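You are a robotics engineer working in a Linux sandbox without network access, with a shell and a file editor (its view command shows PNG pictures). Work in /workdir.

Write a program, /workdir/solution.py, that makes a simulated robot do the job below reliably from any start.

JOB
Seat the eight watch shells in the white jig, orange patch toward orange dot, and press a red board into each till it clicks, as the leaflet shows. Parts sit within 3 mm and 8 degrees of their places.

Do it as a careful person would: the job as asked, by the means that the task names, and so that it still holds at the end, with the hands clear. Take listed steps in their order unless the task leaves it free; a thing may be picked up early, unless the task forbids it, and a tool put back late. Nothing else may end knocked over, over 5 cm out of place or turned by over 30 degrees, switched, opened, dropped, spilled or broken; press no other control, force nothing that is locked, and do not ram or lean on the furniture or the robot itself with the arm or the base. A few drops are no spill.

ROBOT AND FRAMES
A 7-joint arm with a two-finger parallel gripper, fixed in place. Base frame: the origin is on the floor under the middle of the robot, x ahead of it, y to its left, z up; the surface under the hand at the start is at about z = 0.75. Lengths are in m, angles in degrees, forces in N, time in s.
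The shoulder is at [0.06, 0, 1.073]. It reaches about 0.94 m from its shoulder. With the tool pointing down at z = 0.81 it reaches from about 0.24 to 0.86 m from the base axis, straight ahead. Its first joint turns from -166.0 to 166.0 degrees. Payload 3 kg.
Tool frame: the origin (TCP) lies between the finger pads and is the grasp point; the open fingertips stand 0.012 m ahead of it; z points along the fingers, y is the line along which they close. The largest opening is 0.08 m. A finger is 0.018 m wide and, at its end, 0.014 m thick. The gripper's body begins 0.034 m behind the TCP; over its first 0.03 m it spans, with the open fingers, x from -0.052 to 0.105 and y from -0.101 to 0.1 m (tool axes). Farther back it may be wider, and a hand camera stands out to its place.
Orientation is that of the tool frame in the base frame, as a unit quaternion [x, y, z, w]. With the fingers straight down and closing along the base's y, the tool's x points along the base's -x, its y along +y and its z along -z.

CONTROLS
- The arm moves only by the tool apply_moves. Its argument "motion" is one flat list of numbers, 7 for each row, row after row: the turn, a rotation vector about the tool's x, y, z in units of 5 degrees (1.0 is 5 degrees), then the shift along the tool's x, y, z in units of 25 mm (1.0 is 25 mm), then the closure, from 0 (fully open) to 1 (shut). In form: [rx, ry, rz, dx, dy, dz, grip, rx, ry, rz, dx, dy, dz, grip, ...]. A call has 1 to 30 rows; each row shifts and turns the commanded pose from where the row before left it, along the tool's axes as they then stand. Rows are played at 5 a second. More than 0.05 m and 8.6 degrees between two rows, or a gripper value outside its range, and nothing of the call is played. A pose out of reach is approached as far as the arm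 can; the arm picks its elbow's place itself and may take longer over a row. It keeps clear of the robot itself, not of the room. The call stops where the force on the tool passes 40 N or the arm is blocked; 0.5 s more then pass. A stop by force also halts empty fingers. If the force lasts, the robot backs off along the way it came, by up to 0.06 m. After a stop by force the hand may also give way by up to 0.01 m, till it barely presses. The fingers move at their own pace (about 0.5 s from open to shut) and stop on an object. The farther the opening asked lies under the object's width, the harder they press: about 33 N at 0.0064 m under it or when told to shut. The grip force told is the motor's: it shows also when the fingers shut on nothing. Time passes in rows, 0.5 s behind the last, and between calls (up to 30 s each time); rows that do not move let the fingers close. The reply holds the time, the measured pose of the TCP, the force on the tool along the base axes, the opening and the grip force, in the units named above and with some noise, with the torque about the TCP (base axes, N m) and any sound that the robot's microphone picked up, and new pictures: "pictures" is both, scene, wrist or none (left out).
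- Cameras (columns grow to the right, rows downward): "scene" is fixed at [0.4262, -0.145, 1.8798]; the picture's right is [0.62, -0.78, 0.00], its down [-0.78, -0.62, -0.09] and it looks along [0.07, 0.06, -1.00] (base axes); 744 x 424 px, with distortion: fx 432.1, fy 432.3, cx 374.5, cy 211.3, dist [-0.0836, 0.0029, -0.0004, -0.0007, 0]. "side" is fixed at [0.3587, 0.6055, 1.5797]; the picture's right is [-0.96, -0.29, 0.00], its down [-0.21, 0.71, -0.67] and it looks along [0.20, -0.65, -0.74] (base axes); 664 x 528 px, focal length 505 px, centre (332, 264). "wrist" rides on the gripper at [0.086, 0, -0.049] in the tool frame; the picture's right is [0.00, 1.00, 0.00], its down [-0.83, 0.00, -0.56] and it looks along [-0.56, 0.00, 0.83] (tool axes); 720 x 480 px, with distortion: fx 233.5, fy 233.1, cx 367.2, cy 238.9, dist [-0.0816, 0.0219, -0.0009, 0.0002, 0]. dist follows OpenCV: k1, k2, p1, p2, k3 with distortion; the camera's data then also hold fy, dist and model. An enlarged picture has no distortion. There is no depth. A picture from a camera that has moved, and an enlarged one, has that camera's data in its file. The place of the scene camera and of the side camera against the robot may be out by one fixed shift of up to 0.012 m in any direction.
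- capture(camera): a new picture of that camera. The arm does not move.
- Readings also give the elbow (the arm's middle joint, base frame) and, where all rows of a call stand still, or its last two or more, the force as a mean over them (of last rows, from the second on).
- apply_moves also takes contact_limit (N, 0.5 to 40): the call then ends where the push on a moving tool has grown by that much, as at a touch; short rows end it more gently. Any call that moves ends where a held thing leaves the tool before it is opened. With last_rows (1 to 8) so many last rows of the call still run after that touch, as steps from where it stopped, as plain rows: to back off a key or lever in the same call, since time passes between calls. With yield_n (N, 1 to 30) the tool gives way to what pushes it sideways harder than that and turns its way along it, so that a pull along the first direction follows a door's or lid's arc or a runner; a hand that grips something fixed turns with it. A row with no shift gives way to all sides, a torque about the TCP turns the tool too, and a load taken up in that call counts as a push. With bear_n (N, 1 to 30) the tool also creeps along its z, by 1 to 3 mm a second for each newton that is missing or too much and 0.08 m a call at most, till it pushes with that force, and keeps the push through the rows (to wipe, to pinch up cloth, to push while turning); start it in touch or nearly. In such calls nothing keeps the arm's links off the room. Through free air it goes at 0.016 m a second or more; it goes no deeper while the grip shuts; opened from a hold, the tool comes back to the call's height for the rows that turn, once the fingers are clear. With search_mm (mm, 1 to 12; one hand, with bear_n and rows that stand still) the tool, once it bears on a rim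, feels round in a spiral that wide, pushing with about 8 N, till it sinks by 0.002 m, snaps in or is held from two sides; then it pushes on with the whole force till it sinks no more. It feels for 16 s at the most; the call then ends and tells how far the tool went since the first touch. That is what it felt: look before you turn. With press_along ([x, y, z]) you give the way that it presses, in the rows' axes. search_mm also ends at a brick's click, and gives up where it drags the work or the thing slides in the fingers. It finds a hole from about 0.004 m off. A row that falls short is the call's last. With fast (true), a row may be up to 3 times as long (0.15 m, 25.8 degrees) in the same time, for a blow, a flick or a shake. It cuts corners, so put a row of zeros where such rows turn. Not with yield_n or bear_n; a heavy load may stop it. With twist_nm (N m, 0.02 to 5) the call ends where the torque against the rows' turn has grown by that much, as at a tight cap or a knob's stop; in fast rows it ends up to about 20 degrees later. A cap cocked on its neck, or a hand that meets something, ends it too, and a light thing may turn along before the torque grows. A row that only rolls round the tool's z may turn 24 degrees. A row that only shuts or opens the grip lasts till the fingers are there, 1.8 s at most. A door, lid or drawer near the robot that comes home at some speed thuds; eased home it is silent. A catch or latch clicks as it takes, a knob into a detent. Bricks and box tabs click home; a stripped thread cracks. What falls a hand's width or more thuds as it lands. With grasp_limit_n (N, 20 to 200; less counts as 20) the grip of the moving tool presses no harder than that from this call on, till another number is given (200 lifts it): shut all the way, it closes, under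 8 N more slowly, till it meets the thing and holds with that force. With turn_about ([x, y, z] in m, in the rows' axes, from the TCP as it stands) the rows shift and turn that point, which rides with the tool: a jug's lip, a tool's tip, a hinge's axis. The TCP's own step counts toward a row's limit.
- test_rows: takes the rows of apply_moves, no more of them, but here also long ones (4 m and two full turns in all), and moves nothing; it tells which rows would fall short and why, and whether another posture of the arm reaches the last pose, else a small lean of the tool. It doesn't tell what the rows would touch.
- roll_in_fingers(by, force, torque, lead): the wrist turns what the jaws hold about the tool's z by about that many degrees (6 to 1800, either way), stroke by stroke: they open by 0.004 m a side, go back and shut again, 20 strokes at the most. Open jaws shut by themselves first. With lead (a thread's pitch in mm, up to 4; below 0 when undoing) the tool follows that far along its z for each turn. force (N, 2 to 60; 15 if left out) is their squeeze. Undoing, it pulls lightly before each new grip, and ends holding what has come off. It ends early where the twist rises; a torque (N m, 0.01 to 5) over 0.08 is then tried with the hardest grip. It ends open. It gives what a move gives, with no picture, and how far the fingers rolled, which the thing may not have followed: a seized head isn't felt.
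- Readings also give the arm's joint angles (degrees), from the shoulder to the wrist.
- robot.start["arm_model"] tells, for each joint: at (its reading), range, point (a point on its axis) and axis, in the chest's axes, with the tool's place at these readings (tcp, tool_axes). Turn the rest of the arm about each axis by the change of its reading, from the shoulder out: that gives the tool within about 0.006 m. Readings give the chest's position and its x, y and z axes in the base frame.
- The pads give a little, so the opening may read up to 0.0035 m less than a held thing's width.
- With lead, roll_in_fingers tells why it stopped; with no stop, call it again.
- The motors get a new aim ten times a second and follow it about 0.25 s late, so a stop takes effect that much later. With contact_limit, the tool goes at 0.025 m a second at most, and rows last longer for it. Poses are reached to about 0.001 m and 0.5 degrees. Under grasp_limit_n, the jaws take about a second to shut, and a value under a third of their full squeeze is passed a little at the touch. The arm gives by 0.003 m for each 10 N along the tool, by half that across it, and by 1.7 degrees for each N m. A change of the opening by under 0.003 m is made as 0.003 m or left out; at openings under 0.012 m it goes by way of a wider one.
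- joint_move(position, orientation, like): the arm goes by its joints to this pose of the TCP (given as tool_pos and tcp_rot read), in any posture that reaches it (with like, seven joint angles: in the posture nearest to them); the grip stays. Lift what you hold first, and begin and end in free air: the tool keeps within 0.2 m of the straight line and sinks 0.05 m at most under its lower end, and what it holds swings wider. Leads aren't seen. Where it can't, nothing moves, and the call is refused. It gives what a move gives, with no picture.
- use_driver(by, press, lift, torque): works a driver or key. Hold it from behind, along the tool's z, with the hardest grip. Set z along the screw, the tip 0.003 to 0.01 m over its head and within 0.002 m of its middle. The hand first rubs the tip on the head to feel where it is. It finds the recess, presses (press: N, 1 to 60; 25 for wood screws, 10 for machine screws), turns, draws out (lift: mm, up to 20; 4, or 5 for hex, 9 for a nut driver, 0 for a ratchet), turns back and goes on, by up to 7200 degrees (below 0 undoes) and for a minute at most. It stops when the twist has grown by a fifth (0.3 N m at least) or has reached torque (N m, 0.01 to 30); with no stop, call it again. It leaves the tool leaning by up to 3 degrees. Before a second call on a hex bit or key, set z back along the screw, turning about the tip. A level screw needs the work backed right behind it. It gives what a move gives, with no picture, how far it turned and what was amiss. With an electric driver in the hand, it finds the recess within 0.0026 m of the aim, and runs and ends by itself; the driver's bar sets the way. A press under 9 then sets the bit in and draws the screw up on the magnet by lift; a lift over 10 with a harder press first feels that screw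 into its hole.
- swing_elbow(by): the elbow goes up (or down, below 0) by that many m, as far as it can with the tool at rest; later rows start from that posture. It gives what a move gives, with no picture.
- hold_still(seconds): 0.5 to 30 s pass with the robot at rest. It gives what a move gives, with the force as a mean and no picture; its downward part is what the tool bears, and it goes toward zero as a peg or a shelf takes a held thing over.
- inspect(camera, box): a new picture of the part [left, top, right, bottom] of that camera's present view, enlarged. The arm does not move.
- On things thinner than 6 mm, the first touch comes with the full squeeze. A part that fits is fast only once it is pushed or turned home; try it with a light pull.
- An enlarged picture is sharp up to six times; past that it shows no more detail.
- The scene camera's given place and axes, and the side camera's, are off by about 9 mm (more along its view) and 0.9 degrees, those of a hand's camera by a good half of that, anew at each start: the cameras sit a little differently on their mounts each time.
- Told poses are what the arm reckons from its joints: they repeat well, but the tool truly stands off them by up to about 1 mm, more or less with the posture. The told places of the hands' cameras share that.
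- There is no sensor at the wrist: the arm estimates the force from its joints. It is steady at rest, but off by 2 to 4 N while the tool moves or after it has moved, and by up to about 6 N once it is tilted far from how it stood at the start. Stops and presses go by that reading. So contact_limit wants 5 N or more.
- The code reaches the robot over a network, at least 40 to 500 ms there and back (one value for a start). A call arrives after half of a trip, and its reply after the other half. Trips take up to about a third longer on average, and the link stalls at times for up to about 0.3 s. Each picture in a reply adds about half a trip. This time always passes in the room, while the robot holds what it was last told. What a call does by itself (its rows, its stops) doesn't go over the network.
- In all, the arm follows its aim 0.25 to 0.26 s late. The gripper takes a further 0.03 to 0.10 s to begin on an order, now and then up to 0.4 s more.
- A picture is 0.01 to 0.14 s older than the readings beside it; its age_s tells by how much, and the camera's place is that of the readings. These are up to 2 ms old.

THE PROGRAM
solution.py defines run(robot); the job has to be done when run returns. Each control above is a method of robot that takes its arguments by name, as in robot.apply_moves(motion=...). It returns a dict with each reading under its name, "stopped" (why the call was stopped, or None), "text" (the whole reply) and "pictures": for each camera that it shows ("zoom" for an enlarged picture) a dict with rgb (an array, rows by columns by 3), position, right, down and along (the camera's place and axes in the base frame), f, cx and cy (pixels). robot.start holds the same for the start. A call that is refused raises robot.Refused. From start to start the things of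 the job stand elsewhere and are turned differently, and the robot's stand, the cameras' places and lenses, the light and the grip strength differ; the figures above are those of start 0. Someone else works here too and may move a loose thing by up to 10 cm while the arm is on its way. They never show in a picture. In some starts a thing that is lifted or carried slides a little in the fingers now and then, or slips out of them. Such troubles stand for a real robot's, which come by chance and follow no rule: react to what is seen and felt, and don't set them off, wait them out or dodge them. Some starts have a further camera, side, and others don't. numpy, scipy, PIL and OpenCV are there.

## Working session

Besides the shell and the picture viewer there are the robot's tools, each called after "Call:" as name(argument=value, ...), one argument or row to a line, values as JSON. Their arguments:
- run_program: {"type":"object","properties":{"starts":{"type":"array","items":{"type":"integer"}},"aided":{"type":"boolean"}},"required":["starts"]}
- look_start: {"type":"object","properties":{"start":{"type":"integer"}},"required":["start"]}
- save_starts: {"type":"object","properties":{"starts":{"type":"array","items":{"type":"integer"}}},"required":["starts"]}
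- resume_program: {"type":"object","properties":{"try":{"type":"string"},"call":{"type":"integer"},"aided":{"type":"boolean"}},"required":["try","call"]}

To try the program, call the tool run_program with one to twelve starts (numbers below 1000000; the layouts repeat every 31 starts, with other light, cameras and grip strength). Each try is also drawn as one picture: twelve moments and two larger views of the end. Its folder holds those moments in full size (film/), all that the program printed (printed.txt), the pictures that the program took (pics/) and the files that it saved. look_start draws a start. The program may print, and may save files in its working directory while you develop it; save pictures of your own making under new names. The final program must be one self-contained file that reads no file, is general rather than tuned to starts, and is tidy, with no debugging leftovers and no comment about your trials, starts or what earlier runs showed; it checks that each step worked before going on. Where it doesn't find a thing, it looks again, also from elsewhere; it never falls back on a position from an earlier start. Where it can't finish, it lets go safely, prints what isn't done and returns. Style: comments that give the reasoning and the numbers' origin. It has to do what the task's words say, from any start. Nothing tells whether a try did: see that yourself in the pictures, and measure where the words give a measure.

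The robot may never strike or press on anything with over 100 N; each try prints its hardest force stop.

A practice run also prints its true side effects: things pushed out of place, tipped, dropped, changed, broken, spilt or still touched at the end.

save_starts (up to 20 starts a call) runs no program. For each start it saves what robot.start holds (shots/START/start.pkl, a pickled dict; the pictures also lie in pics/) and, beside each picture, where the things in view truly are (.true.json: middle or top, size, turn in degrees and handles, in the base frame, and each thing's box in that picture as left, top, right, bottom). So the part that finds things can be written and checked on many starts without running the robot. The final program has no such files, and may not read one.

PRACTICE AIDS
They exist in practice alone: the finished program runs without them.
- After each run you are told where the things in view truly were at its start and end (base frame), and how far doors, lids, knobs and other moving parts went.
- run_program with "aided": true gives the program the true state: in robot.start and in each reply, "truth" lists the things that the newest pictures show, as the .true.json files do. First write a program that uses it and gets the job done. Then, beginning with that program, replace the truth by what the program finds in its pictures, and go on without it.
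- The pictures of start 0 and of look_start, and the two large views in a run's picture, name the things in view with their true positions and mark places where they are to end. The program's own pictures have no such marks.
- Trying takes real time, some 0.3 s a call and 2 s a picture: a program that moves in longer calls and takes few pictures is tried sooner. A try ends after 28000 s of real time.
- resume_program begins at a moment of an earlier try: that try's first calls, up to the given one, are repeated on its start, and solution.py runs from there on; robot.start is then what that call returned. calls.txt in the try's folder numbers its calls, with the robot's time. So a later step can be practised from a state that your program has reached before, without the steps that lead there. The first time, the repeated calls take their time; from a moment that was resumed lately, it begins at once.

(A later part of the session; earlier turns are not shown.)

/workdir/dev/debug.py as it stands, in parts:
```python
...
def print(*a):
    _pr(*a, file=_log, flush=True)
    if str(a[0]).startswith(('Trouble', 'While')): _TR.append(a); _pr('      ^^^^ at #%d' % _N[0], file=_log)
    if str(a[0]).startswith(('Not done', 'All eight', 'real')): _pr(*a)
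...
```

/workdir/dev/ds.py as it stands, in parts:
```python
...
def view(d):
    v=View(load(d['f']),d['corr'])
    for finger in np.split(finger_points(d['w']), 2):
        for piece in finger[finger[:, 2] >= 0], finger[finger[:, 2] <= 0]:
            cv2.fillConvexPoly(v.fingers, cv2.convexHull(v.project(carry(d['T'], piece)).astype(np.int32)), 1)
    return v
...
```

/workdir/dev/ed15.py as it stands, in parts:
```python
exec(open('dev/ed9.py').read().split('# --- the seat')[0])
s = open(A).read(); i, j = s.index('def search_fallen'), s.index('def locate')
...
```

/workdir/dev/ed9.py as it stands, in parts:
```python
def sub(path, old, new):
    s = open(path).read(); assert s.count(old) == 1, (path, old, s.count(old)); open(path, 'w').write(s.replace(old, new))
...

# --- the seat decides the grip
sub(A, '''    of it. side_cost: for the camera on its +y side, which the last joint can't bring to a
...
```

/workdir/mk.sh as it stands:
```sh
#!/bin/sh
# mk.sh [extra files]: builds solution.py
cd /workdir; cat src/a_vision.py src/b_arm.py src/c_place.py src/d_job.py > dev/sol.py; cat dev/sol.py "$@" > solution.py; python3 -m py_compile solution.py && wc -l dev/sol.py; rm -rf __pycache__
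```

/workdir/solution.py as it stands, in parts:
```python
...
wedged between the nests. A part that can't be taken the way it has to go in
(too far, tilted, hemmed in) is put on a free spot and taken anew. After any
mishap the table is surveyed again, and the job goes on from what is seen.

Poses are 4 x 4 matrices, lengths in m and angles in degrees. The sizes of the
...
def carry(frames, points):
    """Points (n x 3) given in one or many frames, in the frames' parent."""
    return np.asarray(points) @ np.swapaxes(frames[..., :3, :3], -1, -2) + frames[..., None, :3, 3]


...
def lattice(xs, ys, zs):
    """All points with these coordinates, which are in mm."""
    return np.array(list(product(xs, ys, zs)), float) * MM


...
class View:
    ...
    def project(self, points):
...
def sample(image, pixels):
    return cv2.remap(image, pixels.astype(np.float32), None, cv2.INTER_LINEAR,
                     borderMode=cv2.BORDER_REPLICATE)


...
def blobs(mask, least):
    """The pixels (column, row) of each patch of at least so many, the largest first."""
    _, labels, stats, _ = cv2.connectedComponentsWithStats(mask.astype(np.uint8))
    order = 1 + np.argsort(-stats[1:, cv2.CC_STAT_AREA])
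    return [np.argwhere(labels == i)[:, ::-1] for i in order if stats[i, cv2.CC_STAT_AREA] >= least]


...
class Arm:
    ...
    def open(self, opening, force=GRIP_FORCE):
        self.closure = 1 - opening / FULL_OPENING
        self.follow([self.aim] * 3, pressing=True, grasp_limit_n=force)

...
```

```bash
cd /workdir && cat src/c_place.py
```

```text
# ---------------------------------------------------------------- the jig

# The jig's frame lies on its plate amid the nests; x points away from the dots, and y away
# from the robot. The nests are listed as they are filled: the far row first.
PLATE, NEST_FLOOR = 12 * MM, 4 * MM  # Heights over the table and over the plate.
NESTS = [shift(x * MM, y * MM, NEST_FLOOR) for y in (35, -35) for x in (-105, -35, 35, 105)]
DOTS = np.array([nest[:3, 3] - (29 * MM, 0, NEST_FLOOR) for nest in NESTS])
DOT_SIZE = 6.4 * MM


def spot_jig(view):
    """The rough pose of the jig in a picture, or None. Any two orange spots 70 mm apart are
    tried as neighbours in a row; the white plate and the dark round it settle which they are."""
    masks = colours(view.rgb)
    pixels, pale = [blob.mean(axis=0) for blob in blobs(masks["orange"], 3)[:60]], np.float32(masks["pale"])
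    plate = lattice(np.linspace(-142, 142, 20), (-75, -64, 0, 64), [0])
    beyond = lattice((-172, -160, 160, 172), (-70, -50, -30, 30, 50, 70), [0])
    best, least = None, 14  # Out of 18: eight dots, and ten for the plate.
    for error in (0, -0.012, 0.012):  # The camera may be off along its view, which changes all sizes.
        view.pose = view.told @ shift(z=error)
        spots = [view.on_plane([pixel], TABLE_Z + PLATE)[0] for pixel in pixels]
        pairs = [(a, b) for a, b in permutations(spots, 2) if abs(norm(b - a) - 0.07) < 0.005]
        for (a, b), first in product(pairs, DOTS):
            frame = shift(*a) @ spin("z", heading(b - a)) @ shift(*-first)
            gaps = norm(carry(frame, DOTS)[:, None] - spots, axis=2).min(axis=1)
            inner, outer = (sample(pale, view.project(carry(frame, points))[None]) for points in (plate, beyond))
            score = np.sum(ramp(1 - (gaps / 0.015) ** 2)) + 10 * (inner.mean() - outer.mean())
            if score > least:
                best, least = frame, score
    return best


def measure_dots(view, jig, within=16):
    """Each dot that is seen whole within so many mm of its place: its number and middle pixel."""
    grid = np.dstack(np.meshgrid(*[np.arange(-within, within, 0.25) * MM] * 2, [0.0]))
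    eye, found = (inv(jig) @ view.pose)[:3, 3], []
    for number, place in enumerate(DOTS):
        points = carry(jig, place + grid)
        # Seen flatly from +x, a dot lies partly behind its nest.
        if eye[0] - place[0] > 0.6 * eye[2] or not view.shows(points).all():
            continue
        r, g, b = np.moveaxis(sample(view.rgb, view.project(points)), -1, 0)
        glow = np.where(g > b, r - b, 0)
        glow -= np.median(glow)
        for blob in blobs(glow > max(0.5 * glow.max(), 20), 200):
            patch = points[blob[:, 1], blob[:, 0]]
            short, long = 4 * np.sqrt(np.linalg.eigvalsh(np.cov(patch[:, :2].T)))
            # A camera that is 20 mm off changes the size by up to a fifth.
            if short > 0.9 * long and abs(long / DOT_SIZE - 1) < 0.25:
                found.append((number, view.project(patch.mean(axis=0))))
    return found


def dot_misses(view, jig, dots):
    """How far (mm, across the line of sight) measured dots lie from where they should."""
    places = carry(jig, DOTS)
    return np.ravel([(view.project(places[number]) - pixel) / view.scale(places[number]) / MM
                     for number, pixel in dots])


def calibrate(views, jig):
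    """The camera's correction and the jig's pose that agree best with the dots in all views."""
    # From opposite sides, the camera's error shifts the dots by twice its size.
    sights = [(view, measure_dots(view, jig, within=30)) for view in views]

    def unpack(x):
        return (nudge(np.r_[np.radians(x[:3]), x[3:6] * MM]),
                jig @ shift(*x[6:9] * MM) @ spin("z", x[9]))

    def misses(x):
        correction, frame = unpack(x)
        for view in views:
            view.pose = view.told @ correction
        # The last term leans on the table's told height, which the views fix least well.
        return np.concatenate([dot_misses(view, frame, dots) for view, dots in sights]
                              + [x * 0.01, [(frame[2, 3] - PLATE - TABLE_Z) / MM]])

    fit = least_squares(misses, np.zeros(10), loss="soft_l1", f_scale=0.3)
    if sum(len(dots) >= 2 for _, dots in sights) < 4 or np.median(abs(fit.fun)) > 0.4:
        raise Trouble("the camera can't be calibrated on the dots")
    return unpack(fit.x)


SKIRT = BOARD.edges[BOARD.edges[:, 9] == OUTLINE, :3] * MM  # Points round a board's outline.


def inside_floors(points):
    """How far points in the jig's frame lie within the outline of a nest's floor. The floors
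    are 45.6 x 39.6 mm, so the gaps between them are 1.2 mm narrower than a board."""
    x, y = abs(abs(abs(points[..., 0]) - 0.07) - 0.035), abs(abs(points[..., 1]) - 0.035)
    return np.minimum(22.8 * MM - x, 19.8 * MM - y)


def ways_out(frame):
    """Ways to free a board that is wedged under a nest's floor, the likeliest first; none if
    it lies free. Each is a list of strokes: force, turn (rotation vector) and length."""
    skirt, motor = carry(frame, SKIRT), carry(frame, [BOARD.motor])[0]
    if not np.any((inside_floors(skirt) > -0.5 * MM) & (skirt[:, 2] < 2.5 * MM)):
        return []
    push, lift = 18, 10 * UP  # About what the pads hold without creeping.
    line_up = -wrapped(4 * heading(frame[:3, 0])) / 4
    lined_up, ways = levelled(frame) @ spin("z", line_up), []

    # Where there is room close by, it is pushed and turned into that.
    moves, turns = lattice(range(-8, 9), range(-8, 9), [0]), np.arange(-20, 21, 2)
    goals = (pose(place=moves)[:, None] @ levelled(frame) @ spin("z", turns)).reshape(-1, 4, 4)
    goals = goals[inside_floors(carry(goals, SKIRT)).max(axis=1) < -1.5 * MM]
    if len(goals):
        goal = goals[np.argmin(norm(carry(goals, SKIRT) - skirt, axis=(1, 2)))]
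        move = (goal - levelled(frame))[:3] @ (*BOARD.grip_at, 1)
        turn = wrapped(heading(goal[:3, 0]) - heading(frame[:3, 0]))
        ways.append([(push * unit((goal - frame)[:3, 3]), turn * UP, norm(move) + 3 * MM)])

    # In a gap it is lined up and pushed toward its lower side, so that the higher one comes
    # out. That side is tipped up, to 26 degrees for the guides' sake, and leads the way out.
    across = max(np.eye(3)[:2], key=lambda axis: sum(
        inside_floors(carry(lined_up, SKIRT) + side * axis).max() for side in (-5 * MM, 5 * MM)))
    low = across * np.copysign(1, across @ frame[:3, 2])
    ways.append([(push * low * (tilt(frame) < 5), line_up * UP, 0.02),
                 (lift, ramp(26 - tilt(frame)) * np.cross(UP, low), 0.02),
                 ((lift - push * low) / 2, 0 * UP, 0.006)])

    # A motor on a floor tilts the board by 5.7 degrees, unless its own edge is caught under
    # that floor. Then nothing helps but to slide the motor off, lengthwise.
    if inside_floors(motor) > -3 * MM and tilt(frame) < 4.6:
        moves = np.outer(np.arange(-60, 61) * MM, lined_up[:3, 0])
        move = min(moves[inside_floors(motor + moves) < -9 * MM], key=norm)
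        ways.insert(0, [(push * unit(move), line_up * UP, norm(move))])
    return ways


# ---------------------------------------------------------------- the table

FINGER_ROW = 300  # The open fingers fill the wrist picture from here down.


@dataclass(eq=False)
class Part:
    kind: Kind
    pose: np.ndarray
    nest: int = None  # Where it sits; None while it is loose.
    clicked: bool = False

    @property
    def place(self):
        return self.pose[:3, 3]

    @property
    def body(self):
        return carry(self.pose, self.kind.body)

    @property
    def fallen(self):
        return tilt(self.pose) > 40  # Boards that lean on a rest or a nest have 35 at most.


class Terrain:
    """The heights of jig, tray, mat and leaflet, on a 1 mm grid in the jig's frame."""
    MIDDLE = np.array([800, 600])
    RESTS = lattice((-102, -34, 34, 102), (-47, 47), [12])  # The white blocks on the mat.

    def __init__(self, jig, views=()):
        self.jig, self.table = jig, jig[2, 3] - PLATE
        self.heights = np.full(2 * self.MIDDLE[::-1], self.table, np.float32)
        self.block(jig, 3, -5.5, 300, 160, 0)
        self.block(jig, 3, -5.5, 344, 24, -5)  # Tabs and bolts.
        for nest in NESTS:
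            self.block(jig @ nest, 0, 0, 45, 39, 0)
            for x, y in product((-1, 1), repeat=2):  # Corner guides.
                self.block(jig @ nest, 18.2 * x, 18.2 * y, 8.5, 2.5, 3.5)
                self.block(jig @ nest, 21.2 * x, 15 * y, 2.5, 9, 3.5)
        self.blue, self.leaflet, feet = [], None, []
        for view in views:
            masks = colours(cv2.GaussianBlur(view.rgb, (0, 0), 0.7))
            self.add_blue_things(view, masks)
            feet += self.pale_feet(view, masks)
        if feet:
            self.add_leaflet(feet)

    def cells(self, points):
        cells = np.round(carry(inv(self.jig), points)[..., :2] / MM).astype(np.int32) + self.MIDDLE
        return np.clip(cells, 0, 2 * self.MIDDLE - 1).astype(np.int32)

    def under(self, points, heights=None):
        cells = self.cells(points)
        return (self.heights if heights is None else heights)[cells[..., 1], cells[..., 0]]

    def block(self, frame, x, y, length, width, top):
        """Add a box, given in mm in a level frame."""
        corners = carry(frame, lattice((x - length / 2, x + length / 2),
                                       (y - width / 2, y + width / 2), [top]))[[0, 1, 3, 2]]
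        layer = cv2.fillConvexPoly(np.zeros_like(self.heights), self.cells(corners), corners[0, 2])
        np.maximum(self.heights, layer, out=self.heights)

    def add_blue_things(self, view, masks):
        """Tray and mat are both 280 x 200 mm; the mat is told by its rests."""
        for blob in blobs(masks["blue"][:FINGER_ROW + 20], 3000):
            outline = cv2.convexHull(blob.astype(np.int32))[:, 0]
            for top in (4, 25):  # The outline is the mat's top or the tray's rim.
                flat = view.on_plane(outline, self.table + top * MM)[:, :2]
                middle, sides, turn = cv2.minAreaRect(np.float32(flat))
                frame = shift(*middle, self.table) @ spin("z", turn + 90 * (sides[1] > sides[0]))
                rests = carry(frame, np.vstack([self.RESTS + (0, y * MM, 0) for y in (-16, 0, 16)]))
                is_mat = sample(np.float32(masks["pale"]), view.project(rests)[None]).mean() > 0.6
                if (is_mat != (top == 4) or np.any(abs(np.sort(sides) - (0.2, 0.28)) > 0.015)
                        or any(apart(frame, other)[0] < 0.15 for other in self.blue)):
                    continue
                self.blue.append(frame)
                self.block(frame, 0, 0, 280, 200, 4)
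                if is_mat:
                    for x, y, z in self.RESTS / MM:
                        self.block(frame, x, y, 14, 44, z)
                else:
                    for side in (-1, 1):
                        self.block(frame, 133 * side, 0, 16, 202, 25)
                        self.block(frame, 0, 93 * side, 282, 16, 25)

    def pale_feet(self, view, masks):
        """The front corners of each wide, pale thing behind the jig."""
        pixels = np.argwhere(masks["pale"][:FINGER_ROW])[:, ::-1]
        local = carry(inv(self.jig), view.on_plane(pixels, self.table))
        behind = np.zeros(masks["pale"].shape, bool)
        # The jig ends 76 mm behind its middle, the table 400 behind and 600 beside it.
        behind[pixels[:, 1], pixels[:, 0]] = (abs(local[:, 1] - 0.22) < 0.125) & (abs(local[:, 0]) < 0.5)
        things = [view.on_plane(blob, self.table) for blob in blobs(behind, 1000)]
        return [[points[np.argmax(points @ self.jig[:3, :3] @ (side, -2, 0))] for side in (-1, 1)]
                for points in things]

    def add_leaflet(self, feet):
        """The leaflet's foot is 420 mm long, and it rises by 265 mm over 146. A battery beside it
        can make it seem longer, so the foot that is nearest that length is taken."""
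        errors = [abs(norm(right - left) / MM - 420) for left, right in feet]
        if min(errors) < 60:
            left, right = feet[np.argmin(errors)]
            frame = shift(*(left + right) / 2) @ spin("z", heading(right - left))
            for y in range(0, 160, 4):
                self.block(frame, 0, y, 430 + min(errors), 4, min(8 + y * 265 / 146, 270))
            self.leaflet = carry(frame, np.vstack([lattice((-215, 215), [0], [0]),
                                                   lattice((215, -215), [146], [265])]))

    def with_parts(self, parts):
        heights = self.heights.copy()
        brush = lattice((-1, 0, 1), (-1, 0, 1), [0])
        for part in parts:
            points = (part.body[:, None] + brush).reshape(-1, 3)
            cells = self.cells(points)
            np.maximum.at(heights, (cells[:, 1], cells[:, 0]), points[:, 2])
        return heights

    def table_mask(self, view):
        """Where a picture shows the table and what lies on it, less the leaflet and its drawings."""
        mask = np.zeros(view.rgb.shape[:2], np.float32)
        table = blobs(colours(view.rgb)["table"][:FINGER_ROW], 3000)
        if table:
            cv2.fillConvexPoly(mask, cv2.convexHull(np.vstack(table).astype(np.int32)), 1)
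        if self.leaflet is not None:
            rim = np.linspace(self.leaflet, np.roll(self.leaflet, -1, axis=0), 12, axis=1)
            cv2.fillPoly(mask, [view.project(rim.reshape(-1, 3)).astype(np.int32)], 0)
        return mask

    def sightings(self, view):
        """What might be parts, as rank, kind and place. They are sought in a top view with 2 mm
        cells: a board is a red patch, a shell a grey one that is dark about 17 mm from its middle.
        One that stands on edge is just a grey patch where the ground should be bare. Each rank
        also takes in pieces of what the ranks before it find."""
        across = (np.arange(-half, half, 2) * MM for half in self.MIDDLE)
        local = np.dstack(np.meshgrid(*across, [6 * MM - PLATE]))
        grid = carry(self.jig, local)
        pixels = view.project(grid)
        allowed = ((sample(self.table_mask(view), pixels) > 0.5) & view.shows(grid)
                   & (angle(view.pose[:3, 3] - grid, UP) < 52))
        top = sample(cv2.GaussianBlur(view.rgb, (0, 0), 0.6), pixels)
        masks, brightness = colours(top), top.max(axis=2)
        dark = brightness < 0.7 * cv2.morphologyEx(brightness, cv2.MORPH_CLOSE, np.ones((21, 21)))
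        ring = np.float32(abs(norm(np.indices((25, 25)) - 12, axis=0) - 8.5) < 0.5)
        wall = cv2.filter2D(cv2.dilate(np.float32(dark), np.ones((3, 3))), -1, ring / ring.sum())
        red, grey = (cv2.GaussianBlur(np.float32(masks[name]), (0, 0), size)
                     for name, size in (("red", 5), ("pale", 3)))
        stray = grey * (cv2.dilate(self.under(grid), np.ones((15, 15))) < self.table + 5 * MM)
        stray *= np.all(abs(local[..., :2]) < (0.55, 0.21), axis=2)  # The table's edges are grey too.
        # The limits lie between what parts score (over 0.3, 0.6 and 0.8) and other things.
        signs = (BOARD, red, 0.17), (SHELL, grey * wall ** 2, 0.5), (BOARD, stray, 0.7), (SHELL, stray, 0.7)
        found = []
        for rank, (kind, score, least) in enumerate(signs):
            for column, row in peaks(score * allowed, 15, least, 30):
                point = grid[row, column]
                # What lies on the jig seems farther off than it is.
                raised = view.on_plane([pixels[row, column]], point[2] + PLATE + NEST_FLOOR)[0]
                on_jig = np.all(abs(carry(inv(self.jig), [raised])[0, :2]) < (0.145, 0.075))
                found.append((rank, kind, raised if on_jig else point))
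        return found

    def crowding(self, points, heights):
        """A cost for how little room these points have sideways; infinite where they touch.
        Heights are known to about 1.5 mm, so that much is let pass."""
        near = points[points[:, 2] < self.table + 0.28]
        ring = carry(spin("z", np.arange(0, 360, 45)), [(MM, 0, 0)])
        for room, cost in ((0, np.inf), (1, 110), (2, 45), (3, 15), (4.5, 5), (7, 2)):
            if np.any(self.under(near + room * ring, heights) > near[:, 2] + 1.5 * MM):
                return cost
        return 0


# ---------------------------------------------------------------- grips

@dataclass(eq=False)
class Grip:
    tool: np.ndarray  # In the part's frame.
    held: np.ndarray  # The part in the tool's frame, once the jaws have squared it up.
    opening: float
    width: float
    cost: float


def make_grip(kind, square, width, pitch, roll, twist):
    """The grip that is turned so from the square one, or None if the fingers can't take it.
    A pitch (above 0 it lifts the camera) keeps the pads flat on the part; a roll or twist is
    for parts that can't be taken otherwise, and turns them as the jaws shut."""
    back = spin("y", pitch) @ shift(z=-kind.grip_depth)
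    tool, squared = square @ spin("z", twist) @ spin("x", roll) @ back, square @ back
    lowest = ramp(kind.grip_at[2] + kind.grip_depth - TIP)
    rise = shift(z=ramp(lowest - carry(squared, finger_points(width))[:, 2].min()))
    tool, squared = rise @ tool, rise @ squared
    x, y, z = carry(inv(tool), kind.handle).T
    between = (abs(x) < 9 * MM) & (z < TIP - MM)
    if not between.any():
        return None
    bite = TIP - z[between].min()
    opening = 2 * (abs(y[(abs(x) < 10 * MM) & (z < TIP + MM)]).max() + kind.play)
    x, y, z = carry(inv(tool), kind.body).T
    struck = (abs(x) < 10 * MM) & (abs(abs(y) - opening / 2 - 7 * MM) < 8 * MM) & (z < TIP)
    if bite < 4.5 * MM or struck.any() or carry(squared, HAND_POINTS)[:, 2].min() < 3 * MM:
        return None
    cost = (0.4 * abs(pitch - kind.pitch) + 1.2 * ramp(pitch - 26) + 2.5 * ramp(-pitch)
            + 2.5 * abs(roll) + 1.5 * abs(twist) + 20 * (roll != 0 or twist != 0))
    return Grip(tool, inv(squared), opening, width, cost)


def all_grips(kind):
    grips = []
    for (axis, width, cost), side in product(kind.grips, (1, -1)):
        y = side * np.array(axis, float)
        z = unit(y[2] * y - UP)
        square = pose(np.column_stack([np.cross(y, z), y, z]), kind.grip_at)
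        for turns in product(range(-18, 52, 6), (-16, -8, 0, 8, 16), (-24, -12, 0, 12, 24)):
            grip = make_grip(kind, square, width, *turns)
            if grip:
                grip.cost += cost
                grips.append(grip)
    return grips


def distinct_holds(grips):
    """The ways in which these grips hold their part, and which of them each one does."""
    holds, which = np.unique([grip.held.round(6) for grip in grips], axis=0, return_inverse=True)
    return holds, which.ravel()


def resting_pose(load):
    """How a held part is put on level ground: upright, or as nearly so as the hand can lean,
    with the part or the fingertips touching."""
    hand, fingers = (carry(inv(load.pose), points) for points in (HAND_POINTS, finger_points(0)))
    turns = pose([np.eye(3), *(DOWN @ spin("y", np.arange(-30, 67, 3)) @ load.pose)[:, :3, :3]])
    turns[:, 2, 3] = -carry(turns, np.vstack([load.kind.body, fingers]))[..., 2].min(axis=1)
    return min(turns[carry(turns, hand)[..., 2].min(axis=1) > 3 * MM], key=tilt)


def righting_grips(part):
    """The grips on a fallen part, made on a stand-in that lies as it does, and a cost for how
    tilted and how high each would leave it. The hand can turn it by about 75 degrees, so an
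    upturned part is first put on its side, unless it topples the right way up from there."""
    kind, grips = part.kind, []
    for (axis, width, _), depth in product(kind.grips, (3, 7, 10, 13)):
        level = unit(np.cross(axis, part.pose[2, :3]))
        lying = pose([level, axis, np.cross(level, axis)])
        lying[2, 3] = -carry(lying, kind.body)[:, 2].min()
        standin = copy(kind)
        standin.handle, standin.body = carry(lying, kind.handle), carry(lying, kind.body)
        standin.grip_at, standin.grip_depth = standin.handle.mean(axis=0), depth * MM
        standin.grips = [((0, 1, 0), width, 300 + depth)]  # Any upright part goes first.
        for grip in all_grips(standin):
            grip.tool, grip.held = inv(lying) @ grip.tool, grip.held @ lying
            grips.append(grip)
    holds, which = distinct_holds(grips)
    rests = np.array([resting_pose(Part(kind, held)) for held in holds])
    # A degree must count for well over the 2.9 at most that it costs in the grip.
    return grips, (8 * tilt(rests) + 3 * carry(rests, kind.body)[..., 2].min(axis=1) / MM)[which]


def cheapest(costs, further_cost):
    """The index with the least sum of both costs, and that sum. The further cost is slow to
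    reckon, so it is asked for only while it can matter."""
    best, least = None, np.inf
    for index in np.argsort(costs):
        if costs[index] >= least:
            break
        total = costs[index] + further_cost(index)
        if total < least:
            best, least = index, total
    return best, least
```

```bash
cd /workdir && sed -n 1,300p src/d_job.py
```

```text
# ---------------------------------------------------------------- the job

HOVER = 55 * MM   # From this far back the camera sees a part whole, past the fingertips.
LET_GO = 11 * MM  # Opened by this, the fingers clear a nest's floor, 7.6 mm wider than a shell.


class Job:
    def __init__(self, robot):
        self.robot, self.arm = robot, Arm(robot)
        self.grips = {kind: all_grips(kind) for kind in (SHELL, BOARD)}
        self.jig = self.terrain = None
        self.home = self.arm.tool
        self.parts = []           # All that are known, but for the one in the hand.
        self.load = None          # The part in the hand, posed in the tool's frame.
        self.failed_grips = []    # Tool poses that were tried in vain.
        self.stuck = []           # Places of parts that can't be got loose.
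        self.surveys = 0
        self.surveyed = False     # Whether the loose parts lie where they were last seen.

    # ------------------------------------------------------------ getting about

    def hand(self):
        """Points on the hand and on what it holds, in the tool's frame."""
        points = hand_points(self.arm.opening)
        return np.vstack([points, self.load.body]) if self.load else points

    def heights(self, without=None):
        return self.terrain.with_parts([part for part in self.parts if part is not without])

    def travel(self, goal):
        """Go up, across and down to a pose. The way is kept low, so that a part that slips
        falls only a few cm, but over anything loose, which may have been moved."""
        arm, points = self.arm, self.hand()
        heights = cv2.dilate(np.maximum(self.heights(), self.terrain.table + 0.04), np.ones((21, 21)))
        straight = arm.route(goal)
        swell, routes = np.sin(np.linspace(0, np.pi, len(straight)))[:, None], []
        sideways = unit(np.cross(UP, straight[:, :3, 3] - SHOULDER))
        # A bow gets round the leaflet or the robot's base; a lean keeps the wrist bent in a turn.
        for bow, lean in product((0, -0.06, 0.06, -0.14, 0.14), (0, 20)):
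            turns = Rotation.from_rotvec(lean * swell * sideways, degrees=True).as_matrix()
            route = twist_evenly(pose(turns @ straight[:, :3, :3],
                                      straight[:, :3, 3] + bow * swell * self.jig[:3, 1]))
            swept = carry(route, points)
            lifts = (self.terrain.under(swept, heights) - swept[..., 2]).max(axis=1) + 0.008
            route[:, 2, 3] = np.maximum(route[:, 2, 3], (route[:, 2, 3] + lifts).max())
            cost = (300 * abs(bow) + 0.2 * lean + 600 * ramp(lifts.max())
                    + np.minimum(strain(route), 2000).mean())
            routes.append((cost, list(route)))
        route = min(routes, key=lambda entry: entry[0])[1]
        arm.run_through([route[0], *route, route[-1], goal])  # Doubled, corners aren't cut.
        arm.raise_elbow()

    def rise(self, by=0.045):
        self.arm.move(shift(z=by) @ self.arm.tool)

    # ------------------------------------------------------------ looking

    def find_jig(self):
        """Find the jig, first toward the table's middle as the scene camera shows it, and
        calibrate the wrist camera on it."""
        arm = self.arm
        scene = View(self.robot.capture(camera="scene")["pictures"]["scene"])
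        table = blobs(colours(scene.rgb)["table"], 3000)
        middle = np.median(scene.on_plane(np.vstack(table)[::20], TABLE_Z), axis=0) if table \
            else arm.tool[:3, 3]
        for turn, reach in ((0, 0.53), (0, 0.44), (25, 0.5), (-25, 0.5), (50, 0.5), (-50, 0.5)):
            goal = (shift(*SHOULDER[:2]) @ spin("z", heading(middle - SHOULDER) + turn)
                    @ shift(reach, 0, TABLE_Z + 0.24) @ DOWN)
            arm.run_through(twist_evenly(arm.route(goal)))
            jig = spot_jig(arm.picture())
            if jig is not None:
                break
        else:
            raise Trouble("the jig isn't to be seen")
        self.jig, self.terrain = jig, Terrain(jig)
        # Turns about the vertical show the camera's sideways error, leans its error in height.
        views = []
        for yaw, pitch, roll, height in ((90, 0, 18, 0.11), (90, 0, -18, 0.11), (180, 25, 0, 0.13),
                                         (170, 0, 0, 0.13), (90, 0, 0, 0.11), (10, 25, 0, 0.13),
                                         (0, 0, 0, 0.07)):
            turn = spin("z", yaw) @ DOWN @ spin("y", pitch) @ spin("x", roll)
            self.travel(handy(jig @ shift(z=height) @ turn))
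            views.append(arm.picture())
        arm.correction, self.jig = calibrate(views, jig)
        self.terrain = Terrain(self.jig)
        self.home = handy(self.jig @ shift(0, -0.1, 0.3) @ spin("z", 90) @ DOWN)

    def look_at(self, kind, point):
        """The pose of a part of this kind near a point, from close by, or None. Glare or a
        battery may hide it, or it may face away, so each further try is from another side."""
        tools = np.concatenate([shift(*point) @ spin("z", np.arange(0, 360, 15)) @ DOWN @ shift(x, 0, -z)
                                for x, z in ((0, 0.12), (0.07, 0.13), (0.15, 0.2))])
        heights, points = self.heights(), self.hand()
        costs = (strain(tools) + 300 * norm(tools[:, :3, 3] - point, axis=1)
                 + 0.05 * angle(tools[:, :3, 0], self.arm.tool[:3, 0]))
        fits, views = [(FAIR_FIT, None)], []
        for enough in (GOOD_FIT, FAIR_FIT, FAIR_FIT, FAIR_FIT):
            index, _ = cheapest(
                costs, lambda i: 20 * self.terrain.crowding(carry(tools[i], points), heights))
            if index is None:
                break
            self.travel(tools[index])
            views.append(self.arm.close_up(point, 0.04))
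            fits.append(search(views[-1], kind, point, 0.025))
            if best_fit(fits)[0] > enough:
                break
            costs += 100 * (angle(tools[:, :3, 0], tools[index, :3, 0]) < 80)
        if best_fit(fits)[0] < GOOD_FIT:
            fits += fallen_fits(views, kind, point, 0.025)
        return best_fit(fits)[1]

    def survey(self):
        """Map the table from above, and look closely at all that may be a loose part."""
        self.arm.open(FULL_OPENING)
        # The fingers pass over the leaflet's top. Each survey is from somewhat other places.
        aside, back = ((0, 0.1), (0.05, 0.15), (-0.05, 0.06))[self.surveys % 3]
        self.surveys += 1
        views = []
        for x in (0, -0.3, 0.3):
            self.travel(handy(self.jig @ shift(x + aside, -back, 0.36) @ spin("z", 90) @ DOWN))
            views.append(self.arm.picture())
        self.terrain = Terrain(self.jig, views)
        self.parts = [part for part in self.parts if part.nest is not None]
        # Of several sightings of one thing, that from the nearest camera is kept.
        sightings = sorted(((norm(point - view.pose[:3, 3]), rank, kind, point) for view in views
                            for rank, kind, point in self.terrain.sightings(view)), key=lambda s: s[0])
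        waiting = []
        for _, rank, kind, point in sightings:
            if not any(rank == other and norm(point - place) < 0.022 for other, _, place in waiting):
                waiting.append((rank, kind, point))
        while waiting:
            waiting.sort(key=lambda s: (s[0], norm(s[2] - self.arm.tool[:3, 3])))
            rank, kind, point = waiting.pop(0)
            known = any(norm(part.body - point, axis=1).min() < 0.01 if rank
                        else part.kind is BOARD and norm((part.place - point)[:2]) < 0.018
                        for part in self.parts)
            if not known and sum(part.kind is kind for part in self.parts) < len(NESTS):
                self.note(kind, self.look_at(kind, point))
        self.surveyed = True

    def note(self, kind, frame):
        """Enter a part that was seen at this pose, if any; gives its entry."""
        if frame is None:
            return None
        part = next((part for part in self.parts
                     if part.kind is kind and apart(part.pose, frame)[0] < 0.01), None)
        if part is None:
            part = Part(kind, frame)
            self.parts.append(part)
        if not part.clicked:  # Lifting a board that has clicked would take its shell along.
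            part.pose = frame
            part.nest = next((nest for nest in range(len(NESTS)) if self.sits(kind, frame, nest)), None)
        return part

    def sits(self, kind, frame, nest):
        """Whether a part at this pose is down in that nest. The limits are its play there and
        the error of measuring; on a guide or a rim it would be 3.5 mm higher or tilted."""
        local = inv(self.jig @ NESTS[nest] @ shift(z=kind.seat_z)) @ frame
        return (norm(local[:2, 3]) < 2.5 * MM and abs(local[2, 3]) < 1.8 * MM
                and tilt(local) < 3.5 and abs(heading(local[:3, 0])) < 7)

    def seated(self, kind, nest):
        return next((part for part in self.parts if part.kind is kind and part.nest == nest), None)

    def look_again(self, kind, guess, within=0.012):
        """The pose of a part that is in view from where the hand is, or None."""
        return locate(self.arm.close_up(guess[:3, 3], 0.02 + within), kind, guess, within)

    def look_for(self, kind, guess):
        """The same, but going to look from other sides if need be: low down, as it may have toppled."""
        frame, foot = self.look_again(kind, guess), carry(guess, kind.body)[:, 2].min()
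        point = np.r_[guess[:2, 3], min(guess[2, 3], foot + 6 * MM)]
        return self.look_at(kind, point) if frame is None else frame

    def confirm(self, part):
        """Measure a loose part anew; somebody may have moved it."""
        frame = self.look_for(part.kind, part.pose)
        if frame is None or apart(frame, part.pose)[0] > 6 * MM:
            raise Trouble(f"the {part.kind.name} is no longer where it was")
        part.pose = frame

    def check_load(self):
        """Measure how the part lies in the fingers; tells whether it was seen."""
        if not self.arm.holding:
            raise Trouble(f"the {self.load.kind.name} slipped out of the fingers")
        frame = self.look_again(self.load.kind, self.arm.tool @ self.load.pose, 0.015)
        if frame is not None:
            self.load.pose = inv(self.arm.tool) @ frame
        return frame is not None

    # ------------------------------------------------------------ taking and putting down

    def failures_near(self, tools):
        """A cost for how often about these tool poses have been tried in vain."""
        return 35 * sum((norm(tools[:, :3, 3] - failed[:3, 3], axis=1) < 0.012)
                        & (norm(tools[:, :3, :3] - failed[:3, :3], axis=(1, 2)) < 0.4)
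                        for failed in self.failed_grips)

    def best_grip(self, part, later=0, move=(0, 0, 0)):
        """The best grip on a part as it lies, or as it would after a move, and its cost.
        `later` is what each grip will cost once the part is lifted."""
        grips, later = righting_grips(part) if part.fallen else (self.grips[part.kind], later)
        heights = self.heights(without=part)
        tools = shift(*move) @ part.pose @ np.array([grip.tool for grip in grips])
        costs = (np.array([grip.cost for grip in grips]) + later + 0.2 * (180 - tilt(tools))
                 + 0.05 * angle(tools[:, :3, 0], self.arm.tool[:3, 0]) + self.failures_near(tools)
                 + np.maximum(strain(tools), strain(tools @ shift(z=-HOVER))))
        way_in = pose(place=np.outer((0, -0.006, -0.012, -HOVER), UP))
        index, cost = cheapest(costs, lambda i: self.terrain.crowding(
            carry(tools[i] @ way_in, hand_points(grips[i].opening)).reshape(-1, 3), heights))
        # Lifting it would throw over a part that leans on it, so that one should go first.
        for other in self.parts:
            if other is not part and norm(other.place - part.place) < 0.07:
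                gaps = other.body[:, None] - part.body
                over = gaps[norm(gaps[..., :2], axis=2) < 3 * MM, 2]
                cost += 300 * (len(over) > 0 and over.mean() > 0)
        return (None if index is None else grips[index]), cost

    def close_in(self, tool, kind):
        """Come to a pose at a part along the fingers, feeling the last 20 mm of the way."""
        distance, turn = apart(self.arm.tool, tool @ shift(z=-HOVER))
        if distance > 6 * MM or turn > 4:
            self.travel(tool @ shift(z=-HOVER))
        self.arm.move(tool @ shift(z=-0.02))
        if self.arm.feel(tool) > 3 * MM:
            raise Trouble(f"the hand touched something on its way to the {kind.name}")

    def grasp(self, part, later):
        """Look at a part once more from just above it, and shut the fingers on it."""
        arm, (grip, _) = self.arm, self.best_grip(part, later)
        for _ in range(3):
            if grip is None:
                break
            arm.open(grip.opening)
            self.failed_grips.append(part.pose @ grip.tool)  # Struck off again if it works.
            self.travel(part.pose @ grip.tool @ shift(z=-HOVER))
            self.failed_grips.pop()
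            self.confirm(part)
            grip, _ = self.best_grip(part, later)
            if grip and apart(arm.tool, part.pose @ grip.tool)[1] < 15:
                break
        if grip is None:
            raise Trouble(f"no grip reaches the {part.kind.name} at {part.place.round(2)}")
        tool = part.pose @ grip.tool
        self.failed_grips.append(tool)
        if abs(arm.opening - grip.opening) > MM:
            arm.open(grip.opening)
        self.close_in(tool, part.kind)
        arm.open(0)
        if not arm.holding or abs(arm.opening - grip.width) > 3 * MM:
            arm.open(grip.opening)
            raise Trouble(f"the fingers didn't get hold of the {part.kind.name}")
        self.failed_grips.pop()
        self.parts.remove(part)
        self.load = Part(part.kind, grip.held)

    def best_slide(self, board):
        """The straight move over the table after which a board is easiest to take, or None."""
        terrain, heights = self.terrain, self.heights(without=board)
        spots = carry(self.jig, lattice(range(-480, 481, 15), range(-270, 301, 15), [0]))
        # It may come down from the mat, but not from the jig.
        spots = spots[abs(terrain.under(spots) - terrain.under(board.place[None])) < 5 * MM]
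        moves = (spots - board.place) * (1, 1, 0)
        moves = moves[norm(moves, axis=1) < 0.2]
        costs = [500 * norm(move) + terrain.crowding(
            np.linspace(board.body, board.body + move, 21)[2:].reshape(-1, 3), heights) for move in moves]
        index, _ = cheapest(costs, lambda i: self.best_grip(board, move=moves[i])[1])
        return None if index is None else moves[index]

    def slide(self, board):
        """Draw a board that no grip reaches along under the shut fingertips; gives its entry.
        An edge of the tips is enough for that, so the hand may lean any way and reaches farther."""
        arm, terrain, move = self.arm, self.terrain, self.best_slide(board)
        if move is None:
            return board
        touches = carry(board.pose, [*lattice((-9, -2, 6), (-7, 0, 7), [BOARD_TOP / MM]),
                                     BOARD.motor + (0, 5 * MM, 1.5 * MM)])
        edges = np.concatenate([shift(*touch) @ spin("z", np.arange(0, 360, 10)) @ DOWN @ spin("y", pitch)
                                for touch in touches for pitch in range(12, 49, 6)])
        tools = edges @ shift(9 * MM, 0, -TIP)
        way = pose(place=np.linspace(0, move, 11) - 3 * MM * UP)  # Pressing takes them that low.
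        points, with_board, without = hand_points(0), self.heights(), self.heights(without=board)
        # The tips creep ahead of the board by some 5 mm, so they should start at its rear.
        costs = (6000 * (edges[:, :3, 3] - board.place) @ unit(move) + self.failures_near(tools)
                 + strain(way[0] @ tools) + strain(way[-1] @ tools))
        index, _ = cheapest(costs, lambda i: terrain.crowding(carry(tools[i], points), with_board) / 2
                            + terrain.crowding(carry(way @ tools[i], points).reshape(-1, 3), without))
        if index is None:
            return board
        tool = tools[index]
        self.failed_grips.append(tool)  # That only counts if the board stays here.
        arm.open(0)
        self.travel(tool @ shift(z=-HOVER))
        self.confirm(board)
        self.close_in(shift(z=3 * MM) @ tool, BOARD)
        arm.bear(tool, 7)  # With less, the tool's scatter would lift the tips now and then.
        arm.follow(line(arm.aim, way[-1] @ arm.aim, 4 * MM), pressing=True)
        self.rise(0.03)
```

```bash
cd /workdir && sed -n 300,571p src/d_job.py
```

```text
        self.rise(0.03)
        self.parts.remove(board)
        for share in (1, 0.6, 0.2):  # It may have stayed behind.
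            frame = self.look_at(BOARD, board.place + share * move)
            if frame is not None:
                return self.note(BOARD, frame)
        raise Trouble("the board isn't where it was slid to")

    def pick(self, parts, later=0):
        """Take the easiest of these parts and lift it. A board that is wedged between the nests
        is eased out, with a new look and a new grip after each try."""
        arm, futile = self.arm, 0
        part = min(parts, key=lambda part: self.best_grip(part, later)[1])
        misses = sum(apart(failed, part.pose)[0] < 0.045 for failed in self.failed_grips)
        flat_board = part.kind is BOARD and not part.fallen
        # At 300 a grip is rolled, twisted, cramped and at the end of the reach, all at once.
        if flat_board and self.best_grip(part)[1] + 100 * misses > 300:
            part = self.slide(part)
        for _ in range(8):
            self.grasp(part, later)
            ways = ways_out(inv(self.jig) @ part.pose) if flat_board else []
            if ways:
                arm.open(0, force=200)
                for force, turn, length in ways[futile % len(ways)]:
                    arm.ease(self.jig[:3, :3] @ force, self.jig[:3, :3] @ turn, length)
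            if arm.feel(shift(z=0.012) @ arm.tool, force=14) < 3 * MM and arm.holding:
                return self.rise(0.021)
            before, part = part.body, self.leave()
            futile += norm(part.body - before, axis=1).max() < 2 * MM
            if futile > 3:
                break
        self.stuck.append(part.place)
        raise Trouble(f"the {part.kind.name} at {part.place.round(2)} is stuck")

    def release(self):
        """Let go and draw back; gives the pose that the part should have."""
        frame = self.arm.tool @ self.load.pose
        self.arm.open(self.arm.opening + LET_GO)
        self.load = None
        self.arm.move(self.arm.tool @ shift(z=-0.015), step=4 * MM)
        self.arm.move(self.arm.aim @ shift(z=0.015 - HOVER))
        return frame

    def leave(self):
        """Let go of the part and see how it lies; gives its entry."""
        kind = self.load.kind
        part = self.note(kind, self.look_for(kind, self.release()))
        if part is None:
            raise Trouble(f"the {kind.name} isn't where it was let go")
        return part

    def set_aside(self, nest=0):
        """Put the part in the hand on a free spot of the table, where it is easy to take with
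        the grip that suits that nest best."""
        kind, terrain, heights = self.load.kind, self.terrain, self.heights()
        grips = self.grips[kind]
        grip = grips[np.argmin([grip.cost for grip in grips] + self.grip_costs_at(kind, nest))]
        free = cv2.distanceTransform(np.uint8(heights < terrain.table + MM), cv2.DIST_L2, 5) * MM
        # The table reaches 350 mm in front of the jig and 550 to its sides.
        spots = carry(self.jig, lattice(range(-420, 421, 20), range(-280, 101, 20), [-PLATE / MM]))
        spots = spots[terrain.under(spots, free) > 0.052]
        frames = (pose(self.jig[:3, :3], spots)[:, None] @ spin("z", np.arange(0, 360, 45))).reshape(-1, 4, 4)
        rest = resting_pose(self.load)
        tools, next_tools = frames @ rest @ inv(self.load.pose), frames @ grip.tool
        costs = strain(tools) + 3 * strain(next_tools) + 0.02 * angle(frames[:, :3, 0], self.jig[:3, 0])
        costs += 40 * sum(norm(frames[:, :3, 3] - end[:3, 3], axis=1) for end in (self.jig, self.arm.tool))
        points, next_points = self.hand(), hand_points(grip.opening)
        index, _ = cheapest(costs, lambda i: 5 * terrain.crowding(
            np.vstack([carry(tools[i], points), carry(next_tools[i], next_points)]) + 4 * MM * UP, heights))
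        if index is None:
            raise Trouble(f"there is no spot to put the {kind.name} down")
        self.travel(shift(z=0.03) @ tools[index])
        self.check_load()
        goal = frames[index] @ rest @ inv(self.load.pose)
        self.arm.move(shift(z=0.012) @ goal)
        self.arm.feel(goal, MM)
        return self.leave()

    # ------------------------------------------------------------ assembling

    def seat_costs(self, kind, nest, holds, slack):
        """The strain of putting a part into a nest, for each way to hold it. It is infinite unless
        the hand is about upright and clear of everything, its fingers in the gaps of the nest,
        and its camera high enough to see in; `slack` widens these angles."""
        (axis, width, _), heights = kind.grips[0], self.heights()
        tools = self.jig @ NESTS[nest] @ shift(z=kind.seat_z) @ inv(holds)
        fitting = ((abs(angle(tools[:, :3, 1], self.jig[:3, :3] @ axis) - 90) > 78 - slack)
                   & (tilt(tools) > 150 - slack) & (angle(tools[:, :3, 0], UP) < 98 + slack))
        fitting[fitting] = [np.isfinite(self.terrain.crowding(points, heights))
                            for points in carry(tools[fitting], hand_points(width + LET_GO))]
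        return np.where(fitting, strain(tools), np.inf)

    def grip_costs_at(self, kind, nest, detour=250):
        """The same for each grip, with room for the degree or two that a part turns in the jaws.
        A grip that can't put it in costs the detour of taking it anew."""
        holds, which = distinct_holds(self.grips[kind])
        return np.minimum(self.seat_costs(kind, nest, holds, -1.5)[which], detour)

    def fits_as_held(self, nest, slack=0):
        return np.isfinite(self.seat_costs(self.load.kind, nest, self.load.pose[None], slack)[0])

    def find_seat(self, kind, nest):
        """Where the part has to go, measured in the posture that will put it there: the arm's
        errors of up to 1 mm change with its posture, and the fits have no more play than that."""
        seat = self.jig @ NESTS[nest]
        # Up and back, so that the part in the hand doesn't hide its seat.
        tool = seat @ inv(self.load.pose)
        self.travel(pose(place=0.055 * UP - 0.022 * unit(tool[:3, 0] * (1, 1, 0))) @ tool)
        if kind is SHELL:
            view = self.arm.picture()
            floor = sample(view.rgb, view.project(carry(seat, lattice(range(-16, 13, 2), range(-14, 15, 2), [0])))[None])
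            if np.mean(colours(floor)["pale"] & (floor[..., 1] > 0.5 * floor[..., 1].max())) < 0.9:
                raise Trouble("something lies in the nest")
            dots = [(n, pixel) for n, pixel in measure_dots(view, self.jig)
                    if norm(DOTS[n] - DOTS[nest]) < 0.11]
            # The pull toward no shift is a dot's error, 0.15 mm, over the arm's, 0.6 mm.
            fit = least_squares(lambda x: np.r_[dot_misses(view, shift(*x * MM) @ self.jig, dots), x / 4],
                                np.zeros(3))
            return shift(*fit.x * MM) @ seat
        shell = self.seated(SHELL, nest)
        frame = self.look_again(SHELL, shell.pose, 0.008)
        if frame is None or not self.sits(SHELL, frame, nest):
            shell.nest = None
            raise Trouble("the shell isn't free in its nest")
        return levelled(frame) @ shift(z=CATCHES)

    def put_in(self, nest):
        """Lower the part in the hand into its nest and let go of it there."""
        arm, kind = self.arm, self.load.kind
        arm.clicked = False  # A light catch may already click as the board is set down.
        for _ in range(5):
            seat = self.find_seat(kind, nest)
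            arm.move(shift(z=0.013) @ seat @ inv(self.load.pose))
            if not (self.check_load() and self.fits_as_held(nest, slack=6)):
                break
            # Rims and guides stand 4 mm over the seat. Each row scatters anew, so the part is
            # lined up just above them and goes down in one; on a rim that makes 13 N at most.
            goal = seat @ inv(self.load.pose)
            arm.settle(shift(z=5.7 * MM) @ goal)
            arm.follow([shift(z=0.2 * MM) @ goal] * 2, pressing=True)
            self.check_load()
            local = inv(seat) @ arm.tool @ self.load.pose
            if arm.clicked or (local[2, 3] < 1.3 * MM and tilt(local) < 3):
                part = self.note(kind, self.look_again(kind, self.release(), 0.008))
                if part is None or part.nest != nest:
                    raise Trouble(f"the {kind.name} didn't stay in its seat")
                return
            arm.move(shift(z=0.008) @ arm.tool, step=2 * MM)
        raise Trouble(f"the {kind.name} doesn't go in as it is held")

    def press(self, board):
        """Press a board with the shut fingers until it clicks."""
        arm = self.arm
        # The shut fingertips are 26 x 18 mm and only fit lengthwise into the shell.
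        on_top = shift(z=BOARD_TOP + TIP) @ spin("z", 90) @ DOWN
        self.travel(shift(z=0.045) @ levelled(board.pose) @ on_top)
        arm.open(0)
        nest, frame = board.nest, self.look_again(BOARD, board.pose, 0.008)
        if frame is None or not self.sits(BOARD, frame, nest):
            board.nest = None
            raise Trouble("the board doesn't lie in its shell")
        touch = levelled(frame) @ on_top
        arm.bear(touch, 33)  # Push fits take up to 25 N; the arm stops itself at 40.
        board.clicked, arm.clicked = arm.clicked, False
        arm.move(shift(z=0.03) @ touch, step=6 * MM)
        if not board.clicked:
            raise Trouble("the board didn't click")

    def loose(self, kind=None):
        return [part for part in self.parts if part.nest is None and kind in (None, part.kind)
                and not self.stuck_near(part.place, 0.008)]

    def stuck_near(self, point, within):
        return any(norm(place - point) < within for place in self.stuck)

    def in_the_way(self):
        """Loose parts on the plate, or where the last batteries and the fingers stand out over it."""
        return [part for part in self.loose() if np.any(np.all(
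            abs(carry(inv(self.jig), part.body)[:, :2] - (0.008, 0)) < (0.142, 0.076), axis=1))]

    def is_done(self, kind, nest):
        part = self.seated(kind, nest)
        return part is not None and (kind is SHELL or part.clicked)

    def is_due(self, kind, nest):
        return (not self.is_done(kind, nest) and (kind is SHELL or self.seated(SHELL, nest))
                and not self.stuck_near((self.jig @ NESTS[nest])[:3, 3], 0.05))

    def fill(self, kind, nest):
        """Get a part of this kind into that nest; a board is also pressed home."""
        if not self.surveyed:
            self.survey()
        for _ in range(len(self.in_the_way())):
            self.pick(self.in_the_way())
            self.check_load()
            self.set_aside()
        if not self.seated(kind, nest):
            choice = self.loose(kind)
            if not choice:
                raise Trouble(f"no loose {kind.name} is to be seen")
            # One detour counts as much as a grip with 2 mm of room; a further one, far more.
            for detour in (45, 250, 250):
                self.pick(choice, self.grip_costs_at(kind, nest, detour))
                if self.check_load() and self.fits_as_held(nest):
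                    break
                choice = [self.set_aside(nest)]
            else:
                raise Trouble(f"the {kind.name} can't be held as it has to go in")
            self.put_in(nest)
        if kind is BOARD:
            self.press(self.seated(BOARD, nest))

    def check_nests(self):
        """Look at each finished module once more."""
        for board in [part for part in self.parts if part.clicked]:
            frame = self.look_at(BOARD, board.place)
            if frame is None or not self.sits(BOARD, frame, board.nest):
                self.parts.remove(board)
                raise Trouble("a board has left its seat")

    def free_hand(self):
        """After a mishap: put down what is held, and draw the hand back."""
        arm = self.arm
        try:
            twist = arm.reading["joint angles"][6] + 45
            if abs(twist) > 160:  # At its end, the last joint bars any other move.
                arm.move(arm.tool @ spin("z", -twist / 4))
            self.rise(0.03)
            arm.raise_elbow()
            if abs(arm.reading["joint angles"][4]) > 110 or arm.reading["joint angles"][5] < 3:
                arm.unwind(self.home)  # The wrist has flipped over.
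            if self.load and arm.holding:
                self.check_load()
                self.set_aside()
        except (Trouble, self.robot.Refused) as trouble:
            print(f"While freeing the hand: {trouble}.")
            if self.load and arm.holding:  # Down where it is, until it touches.
                arm.feel(shift(z=self.terrain.table - arm.tool[2, 3]) @ arm.tool, force=6)
                arm.open(arm.opening + 8 * MM)
                arm.follow(line(arm.aim, arm.aim @ shift(z=-HOVER), 5 * MM))
        self.load = None

    def work(self):
        """Go through the leaflet's steps; gives those that are left."""
        steps = [(SHELL, 0), (BOARD, 0), *product((SHELL, BOARD), range(1, len(NESTS)))]
        failures, calibrated = Counter(), False
        while sum(failures.values()) < 30:
            step = None
            try:
                if not calibrated:
                    self.find_jig()
                    calibrated = True
                step = next((step for step in steps if self.is_due(*step) and failures[step] < 6), None)
                if step is None:
                    self.check_nests()
                    self.travel(self.home)
                    break
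                self.fill(*step)
            except (Trouble, self.robot.Refused) as trouble:
                print(f"Trouble: {trouble}.")
                failures[step] += 1
                self.surveyed = False
                self.free_hand()
        return [step for step in steps if not self.is_done(*step)]


def run(robot):
    left = Job(robot).work()
    if left:
        print("Not done:", ", ".join(f"{kind.name} in nest {nest + 1}" for kind, nest in left))
    else:
        print("All eight shells are seated, and each board has clicked home.")
```

```bash
cd /workdir && python3 - <<'E'
exec(open('dev/ed9.py').read().split('# --- the seat')[0])
sub(A, """(too far, tilted, hemmed in) is put on a free spot and taken anew. After any
mishap the table is surveyed again, and the job goes on from what is seen.
""", """(too far, tilted, hemmed in, fallen over) is put upright on a free spot and taken
anew. After any mishap the table is surveyed again, and the job goes on from
what is seen.
""")
sub(D, """            floor = sample(view.rgb, view.project(carry(seat, lattice(range(-16, 13, 2), range(-14, 15, 2), [0])))[None])
""", """            points = carry(seat, lattice(range(-16, 13, 2), range(-14, 15, 2), [0]))
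            floor = sample(view.rgb, view.project(points)[None])
""")
sub(C, """    pixels, pale = [blob.mean(axis=0) for blob in blobs(masks["orange"], 3)[:60]], np.float32(masks["pale"])
""", """    pixels = [blob.mean(axis=0) for blob in blobs(masks["orange"], 3)[:60]]
    pale = np.float32(masks["pale"])
""")
sub(C, """            inner, outer = (sample(pale, view.project(carry(frame, points))[None]) for points in (plate, beyond))
""", """            inner, outer = (sample(pale, view.project(carry(frame, points))[None])
                            for points in (plate, beyond))
""")
E
./mk.sh; cp -r src src_046; awk 'length>108{print FILENAME": "FNR": "length}' solution.py; python3 -m pyflakes solution.py 2>&1 | head; python3 - <<'E'
import ast,re,collections
src=open('/workdir/solution.py').read()
t=ast.parse(src)
names=set()
for n in ast.walk(t):
    if isinstance(n,(ast.FunctionDef,ast.ClassDef)): names.add(n.name)
for n in t.body:
    if isinstance(n,ast.Assign):
        for x in ast.walk(n.targets[0]):
            if isinstance(x,ast.Name): names.add(x.id)
for n in sorted(names):
    c=len(re.findall(r'\b'+n+r'\b',src))
    if c<2: print('unused',n)
E
grep -n -i -E "\b(run|runs|trial|trials|try [0-9]|start [0-9]|debug|layout|observed|earlier)\b" solution.py; md5sum solution.py
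```

```text
1692 dev/sol.py
solution.py: 1481: 110
python3.13: No module named pyflakes
unused run
1687:def run(robot):
e9b3ba3760dbffb9cd0e54dc911a322e  solution.py
```

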